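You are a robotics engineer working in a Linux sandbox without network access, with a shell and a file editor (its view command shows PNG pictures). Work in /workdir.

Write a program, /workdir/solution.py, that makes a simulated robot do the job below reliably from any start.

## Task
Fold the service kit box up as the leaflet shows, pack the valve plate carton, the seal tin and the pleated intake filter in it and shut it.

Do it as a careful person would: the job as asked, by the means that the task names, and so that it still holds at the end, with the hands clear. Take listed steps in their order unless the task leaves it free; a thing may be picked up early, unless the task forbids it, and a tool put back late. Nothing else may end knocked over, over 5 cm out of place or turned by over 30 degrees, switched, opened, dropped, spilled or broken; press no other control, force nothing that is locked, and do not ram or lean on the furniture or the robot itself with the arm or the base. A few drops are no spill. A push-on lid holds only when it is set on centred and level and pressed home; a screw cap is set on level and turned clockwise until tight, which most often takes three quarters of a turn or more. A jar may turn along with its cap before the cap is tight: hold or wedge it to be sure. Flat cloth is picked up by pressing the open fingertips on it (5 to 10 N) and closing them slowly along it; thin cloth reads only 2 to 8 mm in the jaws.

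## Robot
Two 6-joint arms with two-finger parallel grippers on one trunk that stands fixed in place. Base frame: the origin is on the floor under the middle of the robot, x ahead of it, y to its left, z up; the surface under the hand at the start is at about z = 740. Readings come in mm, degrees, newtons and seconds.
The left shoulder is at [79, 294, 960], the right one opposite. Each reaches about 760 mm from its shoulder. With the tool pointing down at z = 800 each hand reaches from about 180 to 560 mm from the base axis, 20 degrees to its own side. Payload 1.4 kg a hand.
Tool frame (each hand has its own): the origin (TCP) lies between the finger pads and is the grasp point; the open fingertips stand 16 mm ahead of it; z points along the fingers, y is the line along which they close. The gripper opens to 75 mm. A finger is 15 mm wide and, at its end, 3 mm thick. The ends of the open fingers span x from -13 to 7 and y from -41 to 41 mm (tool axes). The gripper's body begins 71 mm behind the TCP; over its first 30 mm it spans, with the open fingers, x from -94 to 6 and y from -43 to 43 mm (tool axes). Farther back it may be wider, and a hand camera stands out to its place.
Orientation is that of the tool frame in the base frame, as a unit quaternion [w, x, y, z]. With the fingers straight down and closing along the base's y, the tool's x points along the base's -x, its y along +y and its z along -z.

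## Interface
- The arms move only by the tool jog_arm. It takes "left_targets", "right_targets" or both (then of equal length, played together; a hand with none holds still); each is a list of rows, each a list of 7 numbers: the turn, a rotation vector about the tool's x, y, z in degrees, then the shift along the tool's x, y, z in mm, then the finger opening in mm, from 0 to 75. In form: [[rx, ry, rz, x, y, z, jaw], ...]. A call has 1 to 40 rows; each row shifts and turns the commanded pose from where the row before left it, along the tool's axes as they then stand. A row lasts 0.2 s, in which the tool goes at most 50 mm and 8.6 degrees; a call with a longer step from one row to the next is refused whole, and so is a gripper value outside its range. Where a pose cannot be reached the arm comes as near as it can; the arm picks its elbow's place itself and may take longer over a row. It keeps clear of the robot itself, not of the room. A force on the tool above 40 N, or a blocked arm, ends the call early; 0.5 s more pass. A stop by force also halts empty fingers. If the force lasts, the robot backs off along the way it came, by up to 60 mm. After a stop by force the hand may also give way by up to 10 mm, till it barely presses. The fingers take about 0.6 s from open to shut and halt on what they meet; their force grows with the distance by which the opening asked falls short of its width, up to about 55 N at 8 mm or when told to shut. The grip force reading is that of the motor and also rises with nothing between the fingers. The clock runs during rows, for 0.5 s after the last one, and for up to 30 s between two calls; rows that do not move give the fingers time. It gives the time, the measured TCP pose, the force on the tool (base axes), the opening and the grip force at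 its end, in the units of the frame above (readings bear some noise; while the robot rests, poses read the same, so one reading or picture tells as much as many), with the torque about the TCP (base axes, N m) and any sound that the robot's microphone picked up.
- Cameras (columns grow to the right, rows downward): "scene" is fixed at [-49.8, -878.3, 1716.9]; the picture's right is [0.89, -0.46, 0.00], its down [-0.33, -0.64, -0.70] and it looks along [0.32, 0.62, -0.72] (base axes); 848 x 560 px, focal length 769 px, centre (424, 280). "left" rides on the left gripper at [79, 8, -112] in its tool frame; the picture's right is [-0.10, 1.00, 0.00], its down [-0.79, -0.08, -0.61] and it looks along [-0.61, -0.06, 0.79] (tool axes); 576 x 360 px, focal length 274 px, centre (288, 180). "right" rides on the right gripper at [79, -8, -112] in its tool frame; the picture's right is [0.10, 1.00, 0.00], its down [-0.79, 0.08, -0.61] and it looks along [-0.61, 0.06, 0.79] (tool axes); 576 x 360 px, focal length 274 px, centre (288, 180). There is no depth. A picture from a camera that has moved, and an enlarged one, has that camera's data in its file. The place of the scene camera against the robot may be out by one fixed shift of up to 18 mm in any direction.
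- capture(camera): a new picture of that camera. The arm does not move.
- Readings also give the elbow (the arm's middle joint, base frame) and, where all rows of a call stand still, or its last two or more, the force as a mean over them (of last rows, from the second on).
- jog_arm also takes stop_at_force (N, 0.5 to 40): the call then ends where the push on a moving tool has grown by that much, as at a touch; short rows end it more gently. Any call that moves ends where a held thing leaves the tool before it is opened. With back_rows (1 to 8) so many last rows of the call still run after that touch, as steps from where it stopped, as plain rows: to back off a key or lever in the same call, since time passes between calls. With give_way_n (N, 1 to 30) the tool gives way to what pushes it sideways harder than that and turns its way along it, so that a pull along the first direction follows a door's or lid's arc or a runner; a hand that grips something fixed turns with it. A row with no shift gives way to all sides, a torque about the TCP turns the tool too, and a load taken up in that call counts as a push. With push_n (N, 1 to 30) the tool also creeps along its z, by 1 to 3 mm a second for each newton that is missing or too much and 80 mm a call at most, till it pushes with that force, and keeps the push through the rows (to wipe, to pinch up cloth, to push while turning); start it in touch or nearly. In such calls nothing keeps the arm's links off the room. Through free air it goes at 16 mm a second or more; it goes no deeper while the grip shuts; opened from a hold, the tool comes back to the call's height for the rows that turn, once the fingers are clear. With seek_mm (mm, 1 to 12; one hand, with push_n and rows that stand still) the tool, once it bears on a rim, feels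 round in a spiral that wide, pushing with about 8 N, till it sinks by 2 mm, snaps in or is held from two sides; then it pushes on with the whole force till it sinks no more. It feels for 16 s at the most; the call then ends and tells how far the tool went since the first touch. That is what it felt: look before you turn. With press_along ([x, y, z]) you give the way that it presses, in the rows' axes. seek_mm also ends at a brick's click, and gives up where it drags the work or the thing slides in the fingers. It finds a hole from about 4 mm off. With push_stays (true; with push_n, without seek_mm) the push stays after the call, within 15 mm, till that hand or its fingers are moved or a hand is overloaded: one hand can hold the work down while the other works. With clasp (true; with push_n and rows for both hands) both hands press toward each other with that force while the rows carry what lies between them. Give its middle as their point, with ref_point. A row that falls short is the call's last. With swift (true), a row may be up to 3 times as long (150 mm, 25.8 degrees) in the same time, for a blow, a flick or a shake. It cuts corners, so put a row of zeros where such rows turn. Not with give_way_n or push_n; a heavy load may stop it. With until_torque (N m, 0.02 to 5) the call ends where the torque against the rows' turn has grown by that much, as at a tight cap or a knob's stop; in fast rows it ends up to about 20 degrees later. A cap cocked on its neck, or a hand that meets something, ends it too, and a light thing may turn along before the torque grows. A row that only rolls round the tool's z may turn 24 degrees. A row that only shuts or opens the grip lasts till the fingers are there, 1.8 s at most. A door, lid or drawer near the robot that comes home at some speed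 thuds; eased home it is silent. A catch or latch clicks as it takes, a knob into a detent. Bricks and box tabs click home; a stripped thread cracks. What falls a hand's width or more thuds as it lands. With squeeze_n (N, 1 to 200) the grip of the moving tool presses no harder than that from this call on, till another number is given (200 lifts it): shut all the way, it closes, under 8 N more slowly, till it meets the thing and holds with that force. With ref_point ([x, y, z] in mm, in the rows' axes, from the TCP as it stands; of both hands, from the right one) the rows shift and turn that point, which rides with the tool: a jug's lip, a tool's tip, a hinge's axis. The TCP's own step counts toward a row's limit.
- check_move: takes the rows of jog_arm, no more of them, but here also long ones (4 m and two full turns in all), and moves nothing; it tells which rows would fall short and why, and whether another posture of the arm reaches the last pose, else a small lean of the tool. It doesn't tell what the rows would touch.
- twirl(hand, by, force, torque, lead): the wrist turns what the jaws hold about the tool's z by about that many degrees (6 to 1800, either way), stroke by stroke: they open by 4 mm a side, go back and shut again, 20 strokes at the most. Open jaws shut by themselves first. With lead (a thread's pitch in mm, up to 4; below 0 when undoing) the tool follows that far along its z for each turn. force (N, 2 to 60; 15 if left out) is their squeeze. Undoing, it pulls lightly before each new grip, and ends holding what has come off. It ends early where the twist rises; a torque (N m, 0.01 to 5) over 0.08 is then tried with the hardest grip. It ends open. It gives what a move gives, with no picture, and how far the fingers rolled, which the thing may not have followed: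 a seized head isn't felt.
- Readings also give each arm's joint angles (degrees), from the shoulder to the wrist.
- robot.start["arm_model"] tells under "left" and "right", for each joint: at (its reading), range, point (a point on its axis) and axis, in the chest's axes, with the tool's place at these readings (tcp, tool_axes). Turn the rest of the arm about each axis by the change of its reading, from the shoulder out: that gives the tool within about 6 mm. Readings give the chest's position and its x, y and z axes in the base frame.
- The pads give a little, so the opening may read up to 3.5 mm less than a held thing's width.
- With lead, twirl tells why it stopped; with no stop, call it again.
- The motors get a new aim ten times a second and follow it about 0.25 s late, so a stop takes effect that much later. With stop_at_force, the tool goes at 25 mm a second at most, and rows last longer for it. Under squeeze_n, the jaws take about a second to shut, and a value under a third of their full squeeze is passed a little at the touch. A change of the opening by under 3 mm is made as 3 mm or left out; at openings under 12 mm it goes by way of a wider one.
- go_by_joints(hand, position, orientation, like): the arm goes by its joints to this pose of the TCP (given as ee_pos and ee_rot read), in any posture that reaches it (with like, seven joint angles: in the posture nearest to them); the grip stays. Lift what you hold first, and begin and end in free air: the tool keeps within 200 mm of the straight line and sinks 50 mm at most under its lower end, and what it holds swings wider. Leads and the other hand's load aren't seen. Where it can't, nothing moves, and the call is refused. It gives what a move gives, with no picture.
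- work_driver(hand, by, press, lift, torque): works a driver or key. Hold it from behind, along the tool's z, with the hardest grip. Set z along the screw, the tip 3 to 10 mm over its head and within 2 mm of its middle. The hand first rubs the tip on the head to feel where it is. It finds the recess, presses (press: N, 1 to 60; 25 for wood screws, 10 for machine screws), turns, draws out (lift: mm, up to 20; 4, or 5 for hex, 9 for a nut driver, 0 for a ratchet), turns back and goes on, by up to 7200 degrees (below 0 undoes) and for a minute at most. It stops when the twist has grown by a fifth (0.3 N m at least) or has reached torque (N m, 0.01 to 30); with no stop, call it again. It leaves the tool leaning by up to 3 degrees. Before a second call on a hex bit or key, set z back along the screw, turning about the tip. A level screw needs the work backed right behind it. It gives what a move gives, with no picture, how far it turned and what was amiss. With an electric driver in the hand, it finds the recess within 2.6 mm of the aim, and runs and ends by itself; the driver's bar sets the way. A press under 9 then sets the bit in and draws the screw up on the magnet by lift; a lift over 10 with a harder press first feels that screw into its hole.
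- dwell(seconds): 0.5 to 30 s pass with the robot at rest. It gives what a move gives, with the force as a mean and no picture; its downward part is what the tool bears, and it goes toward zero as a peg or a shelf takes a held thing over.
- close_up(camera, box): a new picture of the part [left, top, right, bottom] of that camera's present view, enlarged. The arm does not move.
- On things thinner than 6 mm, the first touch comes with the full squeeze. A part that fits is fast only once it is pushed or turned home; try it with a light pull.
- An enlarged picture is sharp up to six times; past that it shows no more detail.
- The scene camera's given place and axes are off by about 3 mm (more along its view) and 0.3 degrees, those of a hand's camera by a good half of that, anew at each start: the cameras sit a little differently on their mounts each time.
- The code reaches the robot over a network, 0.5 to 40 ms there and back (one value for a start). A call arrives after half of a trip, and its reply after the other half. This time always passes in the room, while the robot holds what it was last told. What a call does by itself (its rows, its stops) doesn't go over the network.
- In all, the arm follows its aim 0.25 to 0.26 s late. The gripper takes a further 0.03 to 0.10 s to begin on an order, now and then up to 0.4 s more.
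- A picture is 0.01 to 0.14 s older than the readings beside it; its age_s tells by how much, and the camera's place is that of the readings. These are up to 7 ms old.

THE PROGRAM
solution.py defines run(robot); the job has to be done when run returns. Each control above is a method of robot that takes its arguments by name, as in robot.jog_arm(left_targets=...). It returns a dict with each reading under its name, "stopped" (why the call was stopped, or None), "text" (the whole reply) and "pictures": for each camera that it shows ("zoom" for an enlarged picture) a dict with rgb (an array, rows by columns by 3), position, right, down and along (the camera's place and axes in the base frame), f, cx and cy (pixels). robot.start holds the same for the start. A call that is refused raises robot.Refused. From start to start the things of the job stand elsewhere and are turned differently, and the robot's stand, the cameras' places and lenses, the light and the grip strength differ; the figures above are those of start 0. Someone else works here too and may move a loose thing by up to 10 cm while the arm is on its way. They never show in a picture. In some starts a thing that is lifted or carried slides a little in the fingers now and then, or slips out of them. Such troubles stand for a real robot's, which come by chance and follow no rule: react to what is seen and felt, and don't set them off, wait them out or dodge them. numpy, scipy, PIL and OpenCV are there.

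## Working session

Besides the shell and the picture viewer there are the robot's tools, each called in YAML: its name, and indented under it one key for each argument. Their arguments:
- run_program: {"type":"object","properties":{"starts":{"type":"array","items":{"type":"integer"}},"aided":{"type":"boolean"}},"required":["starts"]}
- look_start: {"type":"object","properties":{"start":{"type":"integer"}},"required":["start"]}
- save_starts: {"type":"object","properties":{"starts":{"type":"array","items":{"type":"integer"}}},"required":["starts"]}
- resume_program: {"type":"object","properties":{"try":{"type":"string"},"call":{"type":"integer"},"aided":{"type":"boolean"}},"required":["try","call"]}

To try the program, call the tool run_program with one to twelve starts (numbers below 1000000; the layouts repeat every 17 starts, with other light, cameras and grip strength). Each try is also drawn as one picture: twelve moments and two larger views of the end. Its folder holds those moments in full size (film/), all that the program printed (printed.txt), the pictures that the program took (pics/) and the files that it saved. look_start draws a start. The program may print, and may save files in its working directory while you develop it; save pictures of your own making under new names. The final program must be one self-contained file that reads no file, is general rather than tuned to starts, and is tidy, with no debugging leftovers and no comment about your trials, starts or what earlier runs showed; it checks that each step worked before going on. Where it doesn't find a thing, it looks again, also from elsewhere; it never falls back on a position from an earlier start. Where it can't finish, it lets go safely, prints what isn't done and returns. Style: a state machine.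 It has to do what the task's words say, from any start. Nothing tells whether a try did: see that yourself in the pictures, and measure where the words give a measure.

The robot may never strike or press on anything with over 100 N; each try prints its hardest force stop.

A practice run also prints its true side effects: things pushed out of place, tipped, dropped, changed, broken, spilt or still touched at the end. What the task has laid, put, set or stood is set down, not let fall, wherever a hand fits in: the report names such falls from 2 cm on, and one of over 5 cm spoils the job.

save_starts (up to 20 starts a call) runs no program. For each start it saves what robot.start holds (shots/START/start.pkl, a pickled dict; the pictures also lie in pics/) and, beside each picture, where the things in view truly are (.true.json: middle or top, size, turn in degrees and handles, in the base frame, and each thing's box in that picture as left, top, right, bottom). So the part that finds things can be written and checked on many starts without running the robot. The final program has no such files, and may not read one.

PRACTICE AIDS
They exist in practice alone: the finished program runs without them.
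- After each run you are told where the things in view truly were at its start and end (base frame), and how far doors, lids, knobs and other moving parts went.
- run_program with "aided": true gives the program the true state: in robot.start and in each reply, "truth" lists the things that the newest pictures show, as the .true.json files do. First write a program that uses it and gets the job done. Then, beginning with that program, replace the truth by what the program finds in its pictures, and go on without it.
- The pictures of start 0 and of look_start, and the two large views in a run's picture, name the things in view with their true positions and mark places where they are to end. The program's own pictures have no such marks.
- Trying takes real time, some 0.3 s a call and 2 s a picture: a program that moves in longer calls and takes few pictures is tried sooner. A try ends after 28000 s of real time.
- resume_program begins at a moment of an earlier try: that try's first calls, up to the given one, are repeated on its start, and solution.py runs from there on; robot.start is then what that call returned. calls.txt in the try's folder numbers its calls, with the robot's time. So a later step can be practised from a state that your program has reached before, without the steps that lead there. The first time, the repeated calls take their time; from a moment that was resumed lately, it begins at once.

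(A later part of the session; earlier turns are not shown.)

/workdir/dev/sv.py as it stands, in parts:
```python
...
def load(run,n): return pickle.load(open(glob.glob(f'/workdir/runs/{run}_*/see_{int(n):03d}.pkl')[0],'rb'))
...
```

run_program:
  starts: [4,10,11,3]
  aided: true

```text
start 4: the program ran to its end; ended at 13 s after 15 calls; force stops 0; side effects: none; picture: runs/074_start4/film.png
truly, at the start (base frame, mm): service kit box middle [529.0, 46.0, 741.0], turned -164.0 degrees; valve plate carton middle [410.0, -447.0, 749.0], turned -93.0 degrees; service kit box inside top [530.0, 44.0, 743.0], turned -164.0 degrees; seal tin middle [461.0, 317.0, 750.0], turned -37.0 degrees; pleated intake filter middle [580.0, 330.0, 751.0], turned 173.0 degrees; service kit box right back ear middle [450.0, -76.0, 741.0], turned to 0.0 degrees (shut 90.0, open 0.0); service kit box right side middle [423.0, 15.0, 741.0], turned to 0.0 degrees (shut 90.0, open 0.0); service kit box right lid wing middle [486.0, -164.0, 741.0], turned to 0.0 degrees (shut 90.0, open 0.0); service kit box right front ear middle [396.0, 109.0, 741.0], turned to -0.0 degrees (shut 90.0, open 0.0); service kit box back wall middle [556.0, -46.0, 741.0], turned to -0.0 degrees (shut 90.0, open 0.0); service kit box lid middle [581.0, -133.0, 741.0], turned to 0.0 degrees (shut 90.0, open 0.0); service kit box lid flap middle [606.0, -215.0, 741.0], turned to 0.0 degrees (shut 90.0, open 0.0); service kit box front wall middle [502.0, 138.0, 741.0], turned to -0.0 degrees (shut 90.0, open 0.0); service kit box wall top middle [495.0, 164.0, 741.0], turned to -0.0 degrees (shut 90.0, open 0.0); service kit box inner wall middle [487.0, 190.0, 741.0], turned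 to 0.0 degrees (shut 90.0, open 0.0); service kit box left back ear middle [662.0, -14.0, 741.0], turned to 0.0 degrees (shut 90.0, open 0.0)
truly, at the end (base frame, mm): service kit box middle [529.0, 46.0, 741.0], turned -164.0 degrees; valve plate carton middle [410.0, -447.0, 749.0], turned -93.0 degrees; service kit box inside top [530.0, 44.0, 743.0], turned -164.0 degrees; seal tin middle [461.0, 317.0, 750.0], turned -37.0 degrees; pleated intake filter middle [580.0, 330.0, 751.0], turned 173.0 degrees; service kit box left front ear middle [608.0, 171.0, 741.0], turned to -0.0 degrees (shut 90.0, open 0.0); service kit box inner wall middle [487.0, 190.0, 741.0], turned to 0.0 degrees (shut 90.0, open 0.0); service kit box wall top middle [495.0, 164.0, 741.0], turned to -0.0 degrees (shut 90.0, open 0.0); service kit box front wall middle [502.0, 138.0, 741.0], turned to -0.0 degrees (shut 90.0, open 0.0); service kit box left side middle [635.0, 77.0, 741.0], turned to 0.0 degrees (shut 90.0, open 0.0); service kit box right front ear middle [396.0, 109.0, 741.0], turned to -0.0 degrees (shut 90.0, open 0.0); service kit box right lid wing middle [486.0, -164.0, 741.0], turned to 0.0 degrees (shut 90.0, open 0.0); service kit box lid flap middle [606.0, -215.0, 741.0], turned to 0.0 degrees (shut 90.0, open 0.0); box leaflet middle [792.0, 54.0, 873.0], turned -83.0 degrees; service kit box right side middle [423.0, 15.0, 741.0], turned to 0.0 degrees (shut 90.0, open 0.0); service kit box left back ear middle [662.0, -14.0, 741.0], turned to 0.0 degrees (shut 90.0, open 0.0)
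truly, parts that move: service kit box right back ear turns from 90 (shut) to 0 (open) degrees: 0 at the start, 0 to 0 on the way, 0 at the end; service kit box right side turns from 90 (shut) to 0 (open) degrees: 0 at the start, 0 to 0 on the way, 0 at the end; service kit box right lid wing turns from 90 (shut) to 0 (open) degrees: 0 at the start, 0 to 0 on the way, 0 at the end; service kit box right front ear turns from 90 (shut) to 0 (open) degrees: -0 at the start, -0 to -0 on the way, -0 at the end; service kit box back wall turns from 90 (shut) to 0 (open) degrees: -0 at the start, -0 to -0 on the way, -0 at the end; service kit box lid turns from 90 (shut) to 0 (open) degrees: 0 at the start, 0 to 0 on the way, 0 at the end; service kit box lid flap turns from 90 (shut) to 0 (open) degrees: 0 at the start, 0 to 0 on the way, 0 at the end; service kit box front wall turns from 90 (shut) to 0 (open) degrees: -0 at the start, -0 to -0 on the way, -0 at the end

start 10: the program ran to its end; ended at 13 s after 15 calls; force stops 0; side effects: none; picture: runs/074_start10/film.png
truly, at the start (base frame, mm): service kit box middle [280.0, -128.0, 741.0], turned -179.0 degrees; valve plate carton middle [223.0, -487.0, 749.0], turned 178.0 degrees; service kit box inside top [281.0, -129.0, 743.0], turned -179.0 degrees; seal tin middle [355.0, 180.0, 750.0], turned 101.0 degrees; pleated intake filter middle [445.0, 178.0, 751.0], turned -106.0 degrees; service kit box inner wall middle [279.0, 23.0, 741.0], turned to 0.0 degrees (shut 90.0, open 0.0); service kit box lid middle [283.0, -314.0, 741.0], turned to -0.0 degrees (shut 90.0, open 0.0); service kit box wall top middle [279.0, -4.0, 741.0], turned to -0.0 degrees (shut 90.0, open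 0.0); service kit box back wall middle [282.0, -223.0, 741.0], turned to -0.0 degrees (shut 90.0, open 0.0); service kit box front wall middle [279.0, -32.0, 741.0], turned to -0.0 degrees (shut 90.0, open 0.0); service kit box left lid wing middle [383.0, -315.0, 741.0], turned to 0.0 degrees (shut 90.0, open 0.0); service kit box right lid wing middle [183.0, -318.0, 741.0], turned to 0.0 degrees (shut 90.0, open 0.0); service kit box left back ear middle [392.0, -221.0, 741.0], turned to 0.0 degrees (shut 90.0, open 0.0); service kit box lid flap middle [284.0, -400.0, 741.0], turned to 0.0 degrees (shut 90.0, open 0.0); service kit box left front ear middle [390.0, -29.0, 741.0], turned to -0.0 degrees (shut 90.0, open 0.0); service kit box left side middle [391.0, -126.0, 741.0], turned to 0.0 degrees (shut 90.0, open 0.0)
truly, at the end (base frame, mm): service kit box middle [280.0, -128.0, 741.0], turned -179.0 degrees; valve plate carton middle [223.0, -487.0, 749.0], turned 178.0 degrees; service kit box inside top [281.0, -129.0, 743.0], turned -179.0 degrees; seal tin middle [355.0, 180.0, 750.0], turned 101.0 degrees; pleated intake filter middle [445.0, 178.0, 751.0], turned -106.0 degrees; service kit box lid flap middle [284.0, -400.0, 741.0], turned to 0.0 degrees (shut 90.0, open 0.0); service kit box right lid wing middle [183.0, -318.0, 741.0], turned to 0.0 degrees (shut 90.0, open 0.0); service kit box lid middle [283.0, -314.0, 741.0], turned to -0.0 degrees (shut 90.0, open 0.0); service kit box left front ear middle [390.0, -29.0, 741.0], turned to -0.0 degrees (shut 90.0, open 0.0); service kit box left lid wing middle [383.0, -315.0, 741.0], turned to 0.0 degrees (shut 90.0, open 0.0); service kit box inner wall middle [279.0, 23.0, 741.0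], turned to 0.0 degrees (shut 90.0, open 0.0); service kit box wall top middle [279.0, -4.0, 741.0], turned to -0.0 degrees (shut 90.0, open 0.0); service kit box back wall middle [282.0, -223.0, 741.0], turned to -0.0 degrees (shut 90.0, open 0.0); service kit box front wall middle [279.0, -32.0, 741.0], turned to -0.0 degrees (shut 90.0, open 0.0); box leaflet middle [631.0, -62.0, 873.0], turned -78.0 degrees; service kit box left back ear middle [392.0, -221.0, 741.0], turned to 0.0 degrees (shut 90.0, open 0.0)
truly, parts that move: service kit box inner wall turns from 90 (shut) to 0 (open) degrees: 0 at the start, 0 to 0 on the way, 0 at the end; service kit box lid turns from 90 (shut) to 0 (open) degrees: -0 at the start, -0 to -0 on the way, -0 at the end; service kit box wall top turns from 90 (shut) to 0 (open) degrees: -0 at the start, -0 to -0 on the way, -0 at the end; service kit box back wall turns from 90 (shut) to 0 (open) degrees: -0 at the start, -0 to -0 on the way, -0 at the end; service kit box front wall turns from 90 (shut) to 0 (open) degrees: -0 at the start, -0 to -0 on the way, -0 at the end; service kit box left lid wing turns from 90 (shut) to 0 (open) degrees: 0 at the start, 0 to 0 on the way, 0 at the end; service kit box right lid wing turns from 90 (shut) to 0 (open) degrees: 0 at the start, 0 to 0 on the way, 0 at the end; service kit box left back ear turns from 90 (shut) to 0 (open) degrees: 0 at the start, 0 to 0 on the way, 0 at the end

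start 11: the program ran to its end; ended at 13 s after 15 calls; force stops 0; side effects: none; picture: runs/074_start11/film.png
truly, at the start (base frame, mm): service kit box middle [397.0, -147.0, 741.0], turned -31.0 degrees; valve plate carton middle [313.0, -492.0, 749.0], turned -112.0 degrees; service kit box inside top [398.0, -145.0, 743.0], turned -31.0 degrees; seal tin middle [488.0, 253.0, 750.0], turned -161.0 degrees; pleated intake filter middle [261.0, 148.0, 751.0], turned -36.0 degrees; service kit box front wall middle [348.0, -229.0, 741.0], turned to -0.0 degrees (shut 90.0, open 0.0); service kit box wall top middle [334.0, -253.0, 741.0], turned to -0.0 degrees (shut 90.0, open 0.0); service kit box inner wall middle [321.0, -276.0, 741.0], turned to 0.0 degrees (shut 90.0, open 0.0); service kit box left lid wing middle [408.0, 67.0, 741.0], turned to 0.0 degrees (shut 90.0, open 0.0); service kit box left back ear middle [351.0, -8.0, 741.0], turned to 0.0 degrees (shut 90.0, open 0.0); service kit box right front ear middle [442.0, -287.0, 741.0], turned to -0.0 degrees (shut 90.0, open 0.0); service kit box left front ear middle [253.0, -174.0, 741.0], turned to -0.0 degrees (shut 90.0, open 0.0); service kit box right side middle [492.0, -203.0, 741.0], turned to 0.0 degrees (shut 90.0, open 0.0); service kit box left side middle [302.0, -90.0, 741.0], turned to 0.0 degrees (shut 90.0, open 0.0); service kit box lid middle [493.0, 13.0, 741.0], turned to 0.0 degrees (shut 90.0, open 0.0); service kit box back wall middle [446.0, -64.0, 741.0], turned to -0.0 degrees (shut 90.0, open 0.0)
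truly, at the end (base frame, mm): service kit box middle [397.0, -147.0, 741.0], turned -31.0 degrees; valve plate carton middle [313.0, -492.0, 749.0], turned -112.0 degrees; service kit box inside top [398.0, -145.0, 743.0], turned -31.0 degrees; seal tin middle [488.0, 253.0, 750.0], turned -161.0 degrees; pleated intake filter middle [261.0, 148.0, 751.0], turned -36.0 degrees; service kit box left lid wing middle [408.0, 67.0, 741.0], turned to 0.0 degrees (shut 90.0, open 0.0); service kit box left back ear middle [351.0, -8.0, 741.0], turned to 0.0 degrees (shut 90.0, open 0.0); service kit box inner wall middle [321.0, -276.0, 741.0], turned to 0.0 degrees (shut 90.0, open 0.0); service kit box left side middle [302.0, -90.0, 741.0], turned to 0.0 degrees (shut 90.0, open 0.0); service kit box wall top middle [334.0, -253.0, 741.0], turned to -0.0 degrees (shut 90.0, open 0.0); service kit box right front ear middle [442.0, -287.0, 741.0], turned to -0.0 degrees (shut 90.0, open 0.0); service kit box front wall middle [348.0, -229.0, 741.0], turned to -0.0 degrees (shut 90.0, open 0.0); service kit box lid middle [493.0, 13.0, 741.0], turned to 0.0 degrees (shut 90.0, open 0.0); service kit box back wall middle [446.0, -64.0, 741.0], turned to -0.0 degrees (shut 90.0, open 0.0); service kit box lid flap middle [536.0, 87.0, 741.0], turned to 0.0 degrees (shut 90.0, open 0.0); service kit box left front ear middle [253.0, -174.0, 741.0], turned to -0.0 degrees (shut 90.0, open 0.0)
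truly, parts that move: service kit box front wall turns from 90 (shut) to 0 (open) degrees: -0 at the start, -0 to -0 on the way, -0 at the end; service kit box wall top turns from 90 (shut) to 0 (open) degrees: -0 at the start, -0 to -0 on the way, -0 at the end; service kit box inner wall turns from 90 (shut) to 0 (open) degrees: 0 at the start, 0 to 0 on the way, 0 at the end; service kit box left lid wing turns from 90 (shut) to 0 (open) degrees: 0 at the start, 0 to 0 on the way, 0 at the end; service kit box left back ear turns from 90 (shut) to 0 (open) degrees: 0 at the start, 0 to 0 on the way, 0 at the end; service kit box right front ear turns from 90 (shut) to 0 (open) degrees: -0 at the start, -0 to -0 on the way, -0 at the end; service kit box left front ear turns from 90 (shut) to 0 (open) degrees: -0 at the start, -0 to -0 on the way, -0 at the end; service kit box right side turns from 90 (shut) to 0 (open) degrees: 0 at the start, 0 to 0 on the way, 0 at the end

start 3: the program ran to its end; ended at 13 s after 15 calls; force stops 0; side effects: none; picture: runs/074_start3/film.png
truly, at the start (base frame, mm): service kit box middle [418.0, 14.0, 741.0], turned -178.0 degrees; valve plate carton middle [608.0, -255.0, 749.0], turned -49.0 degrees; service kit box inside top [418.0, 12.0, 743.0], turned -178.0 degrees; seal tin middle [483.0, 266.0, 750.0], turned 86.0 degrees; pleated intake filter middle [422.0, 343.0, 751.0], turned 15.0 degrees; service kit box right back ear middle [311.0, -84.0, 741.0], turned to 0.0 degrees (shut 90.0, open 0.0); service kit box right front ear middle [305.0, 108.0, 741.0], turned to -0.0 degrees (shut 90.0, open 0.0); service kit box right lid wing middle [323.0, -178.0, 741.0], turned to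 0.0 degrees (shut 90.0, open 0.0); service kit box right side middle [308.0, 11.0, 741.0], turned to 0.0 degrees (shut 90.0, open 0.0); service kit box inner wall middle [414.0, 164.0, 741.0], turned to 0.0 degrees (shut 90.0, open 0.0); service kit box wall top middle [415.0, 137.0, 741.0], turned to -0.0 degrees (shut 90.0, open 0.0); service kit box back wall middle [421.0, -82.0, 741.0], turned to -0.0 degrees (shut 90.0, open 0.0); service kit box front wall middle [416.0, 109.0, 741.0], turned to -0.0 degrees (shut 90.0, open 0.0); service kit box lid middle [423.0, -172.0, 741.0], turned to -0.0 degrees (shut 90.0, open 0.0); service kit box lid flap middle [426.0, -258.0, 741.0], turned to 0.0 degrees (shut 90.0, open 0.0); service kit box left front ear middle [526.0, 114.0, 741.0], turned to -0.0 degrees (shut 90.0, open 0.0)
truly, at the end (base frame, mm): service kit box middle [418.0, 14.0, 741.0], turned -178.0 degrees; valve plate carton middle [608.0, -255.0, 749.0], turned -49.0 degrees; service kit box inside top [418.0, 12.0, 743.0], turned -178.0 degrees; seal tin middle [483.0, 266.0, 750.0], turned 86.0 degrees; pleated intake filter middle [422.0, 343.0, 751.0], turned 15.0 degrees; service kit box left lid wing middle [524.0, -173.0, 741.0], turned to 0.0 degrees (shut 90.0, open 0.0); service kit box inner wall middle [414.0, 164.0, 741.0], turned to 0.0 degrees (shut 90.0, open 0.0); service kit box left back ear middle [531.0, -78.0, 741.0], turned to 0.0 degrees (shut 90.0, open 0.0); service kit box lid middle [423.0, -172.0, 741.0], turned to -0.0 degrees (shut 90.0, open 0.0); service kit box wall top middle [415.0, 137.0, 741.0], turned to -0.0 degrees (shut 90.0, open 0.0); service kit box front wall middle [416.0, 109.0, 741.0], turned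 to -0.0 degrees (shut 90.0, open 0.0); service kit box back wall middle [421.0, -82.0, 741.0], turned to -0.0 degrees (shut 90.0, open 0.0); service kit box left front ear middle [526.0, 114.0, 741.0], turned to -0.0 degrees (shut 90.0, open 0.0); service kit box right front ear middle [305.0, 108.0, 741.0], turned to -0.0 degrees (shut 90.0, open 0.0); service kit box left side middle [529.0, 17.0, 741.0], turned to 0.0 degrees (shut 90.0, open 0.0); box leaflet middle [725.0, 60.0, 873.0], turned -97.0 degrees
truly, parts that move: service kit box right back ear turns from 90 (shut) to 0 (open) degrees: 0 at the start, 0 to 0 on the way, 0 at the end; service kit box right front ear turns from 90 (shut) to 0 (open) degrees: -0 at the start, -0 to -0 on the way, -0 at the end; service kit box right lid wing turns from 90 (shut) to 0 (open) degrees: 0 at the start, 0 to 0 on the way, 0 at the end; service kit box right side turns from 90 (shut) to 0 (open) degrees: 0 at the start, 0 to 0 on the way, 0 at the end; service kit box inner wall turns from 90 (shut) to 0 (open) degrees: 0 at the start, 0 to 0 on the way, 0 at the end; service kit box wall top turns from 90 (shut) to 0 (open) degrees: -0 at the start, -0 to -0 on the way, -0 at the end; service kit box back wall turns from 90 (shut) to 0 (open) degrees: -0 at the start, -0 to -0 on the way, -0 at the end; service kit box front wall turns from 90 (shut) to 0 (open) degrees: -0 at the start, -0 to -0 on the way, -0 at the end
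```

```bash
ls -ld --time-style=full-iso /workdir/runs/07[4-9]*/survey.pkl
```

```text
-rw-r--r-- 1 agent agent 7037440 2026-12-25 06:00:28.048584025 +0000 /workdir/runs/074_start10/survey.pkl
-rw-r--r-- 1 agent agent 7037802 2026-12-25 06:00:26.026276948 +0000 /workdir/runs/074_start11/survey.pkl
-rw-r--r-- 1 agent agent 7038011 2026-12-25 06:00:29.372630842 +0000 /workdir/runs/074_start3/survey.pkl
-rw-r--r-- 1 agent agent 7037740 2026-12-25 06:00:25.755455475 +0000 /workdir/runs/074_start4/survey.pkl
```

```bash
cd /workdir
python - <<'EOF'
import pickle,cv2,numpy as np
rows=[]
for st in (4,10,11,3):
    s,p,t=pickle.load(open(f'/workdir/runs/074_start{st}/survey.pkl','rb'))
    rows.append([c['rgb'] for h,c in p[2:]])
A=np.vstack([np.hstack(r[:4]) for r in rows[:2]]); A=cv2.resize(A,None,fx=.75,fy=.75,interpolation=cv2.INTER_AREA)
B=np.vstack([np.hstack(r[4:7])[:260] for r in rows[:3]])
cv2.imwrite('/workdir/v/a.png',np.vstack([A,B])[...,::-1])
EOF
```

```text
(no output)
```

View /workdir/v/a.png

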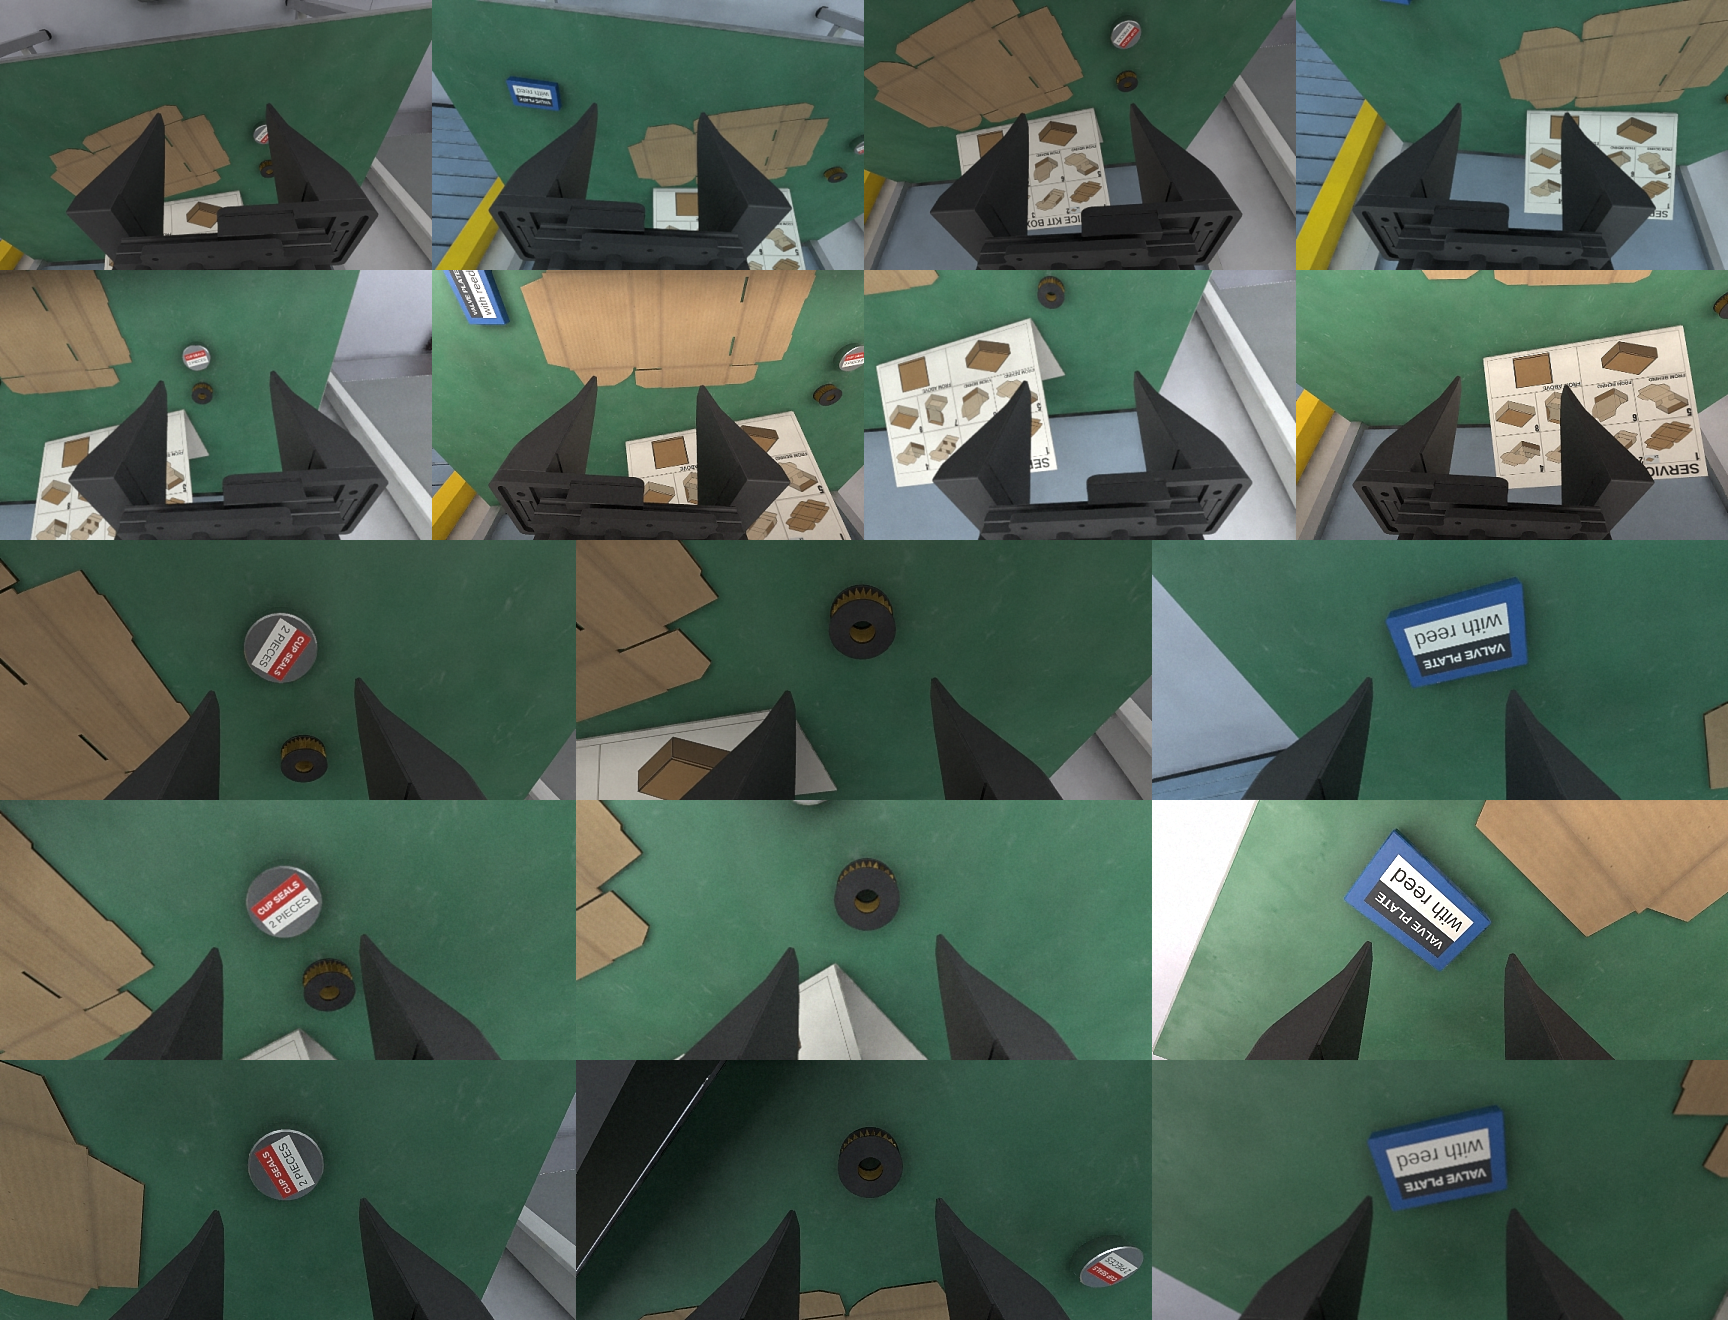

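```bash
cd /workdir && cat > /tmp/col.py <<'EOF'
import pickle,cv2,numpy as np
np.set_printoptions(precision=2,suppress=True,linewidth=200)
acc={h:np.zeros((360,576)) for h in('left','right')}
for st in range(17):
    s=pickle.load(open(f'/workdir/shots/{st}/start.pkl','rb'))
    for h in acc:
        im=cv2.GaussianBlur(s['pictures'][h]['rgb'].astype('f4'),(0,0),.8); r,g,b=im.transpose(2,0,1); S=r+g+b+15
        gr,gb,rb=(g-r)/S,(g-b)/S,(r-b)/S
        mat=(gr>.06)&(gb>0); card=(gr<-.04)&(rb>.1); mat[150:]=0; card[150:]=0
        acc[h]+=(S<260)&(abs(gr)<.04)&(abs(rb)<.07)
        P=lambda a,m:np.percentile(a[m],[2,50,98])
        k=np.zeros_like(mat); k[320:350,220:360]=1
        if st%2 and h=='left' or st%2==0 and h=='right': print(st,h[0],'mat',P(gr,mat),P(gb,mat),'card',P(gr,card),P(rb,card),'grip',np.median(im[k],0).round())
cv2.imwrite('/workdir/v/a.png',np.hstack([acc['left'],acc['right']])*15)
for h in acc:
    m=(acc[h]>=8).astype('u1'); m=cv2.morphologyEx(m,cv2.MORPH_OPEN,np.ones((3,3))); c=max(cv2.findContours(m,0,1)[0],key=cv2.contourArea); print(h,cv2.approxPolyDP(c,4,True)[:,0].tolist())
EOF
python /tmp/col.py
```

```text
0 r mat [0.09 0.13 0.16] [0.07 0.09 0.11] card [-0.08 -0.08 -0.07] [0.15 0.16 0.17] grip [50. 48. 46.]
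1 l mat [0.1  0.13 0.15] [0.06 0.07 0.08] card [-0.08 -0.07 -0.06] [0.13 0.14 0.15] grip [51. 49. 50.]
2 r mat [0.09 0.14 0.17] [0.04 0.06 0.08] card [-0.06 -0.05 -0.05] [0.11 0.12 0.13] grip [53. 54. 56.]
3 l mat [0.1  0.12 0.15] [0.06 0.08 0.09] card [-0.08 -0.07 -0.06] [0.13 0.15 0.16] grip [46. 44. 44.]Traceback (most recent call last):
  File "/tmp/col.py", line 13, in <module>
    if st%2 and h=='left' or st%2==0 and h=='right': print(st,h[0],'mat',P(gr,mat),P(gb,mat),'card',P(gr,card),P(rb,card),'grip',np.median(im[k],0).round())
                                                                                                    ~^^^^^^^^^
  File "/tmp/col.py", line 11, in <lambda>
    P=lambda a,m:np.percentile(a[m],[2,50,98])
                 ~~~~~~~~~~~~~^^^^^^^^^^^^^^^^
    return _quantile_unchecked(
        a, q, axis, out, overwrite_input, method, keepdims, weights)
    return _ureduce(a,
                    func=_quantile_ureduce_func,
    ...<5 lines>...
                    overwrite_input=overwrite_input,
                    method=method)
    r = func(a, **kwargs)
    result = _quantile(arr,
                       quantiles=q,
    ...<2 lines>...
                       out=out,
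                       weights=wgt)
    slices_having_nans = np.isnan(arr[-1, ...])
                                  ~~~^^^^^^^^^
IndexError: index -1 is out of bounds for axis 0 with size 0
```

```bash
cd /workdir && sed -i 's/P=lambda a,m:np.percentile(a\[m\],\[2,50,98\])/P=lambda a,m:np.percentile(a[m],[2,98]) if m.any() else 0/; s/if st%2 and/if st>3 and st%2 and/; s/or st%2==0 and/or st>3 and st%2==0 and/' /tmp/col.py && python /tmp/col.py 2>&1 | tail -16
```

```text
[ WARN:0@0.126] global loadsave.cpp:1063 imwrite_ Unsupported depth image for selected encoder is fallbacked to CV_8U.
4 r mat [0.14 0.19] [0.06 0.08] card 0 0 grip [44. 49. 51.]
5 l mat [0.1  0.15] [0.06 0.08] card [-0.08 -0.06] [0.13 0.15] grip [41. 40. 41.]
6 r mat [0.12 0.17] [0.05 0.07] card [-0.05 -0.04] [0.1  0.11] grip [49. 52. 55.]
7 l mat [0.11 0.16] [0.07 0.1 ] card [-0.08 -0.06] [0.14 0.16] grip [39. 38. 38.]
8 r mat [0.11 0.17] [0.07 0.1 ] card [-0.06 -0.04] [0.12 0.15] grip [42. 44. 43.]
9 l mat [0.1  0.14] [0.08 0.1 ] card [-0.09 -0.07] [0.15 0.18] grip [48. 45. 44.]
10 r mat [0.09 0.15] [0.07 0.1 ] card [-0.08 -0.07] [0.15 0.17] grip [43. 40. 39.]
11 l mat [0.12 0.17] [0.06 0.09] card [-0.05 -0.04] [0.11 0.13] grip [37. 40. 40.]
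12 r mat [0.09 0.16] [0.07 0.1 ] card [-0.08 -0.06] [0.14 0.16] grip [40. 40. 39.]
13 l mat [0.11 0.16] [0.06 0.08] card [-0.06 -0.05] [0.11 0.13] grip [49. 50. 51.]
14 r mat [0.09 0.15] [0.08 0.11] card [-0.09 -0.06] [0.15 0.19] grip [44. 42. 40.]
15 l mat [0.11 0.16] [0.08 0.11] card [-0.1  -0.05] [0.13 0.17] grip [41. 41. 39.]
16 r mat [0.1  0.16] [0.08 0.1 ] card [-0.08 -0.06] [0.14 0.17] grip [47. 45. 43.]
left [[507, 278], [468, 226], [360, 139], [358, 160], [374, 256], [371, 268], [304, 273], [295, 279], [297, 300], [289, 308], [224, 310], [222, 175], [214, 151], [195, 177], [101, 266], [97, 280], [155, 343], [154, 359], [449, 359], [449, 352], [462, 350], [477, 338], [476, 331]]
right [[69, 279], [90, 321], [112, 346], [125, 348], [128, 359], [422, 359], [422, 340], [477, 280], [477, 272], [362, 150], [354, 166], [352, 308], [283, 305], [282, 283], [275, 272], [204, 267], [216, 162], [212, 138], [187, 166], [111, 223]]
```

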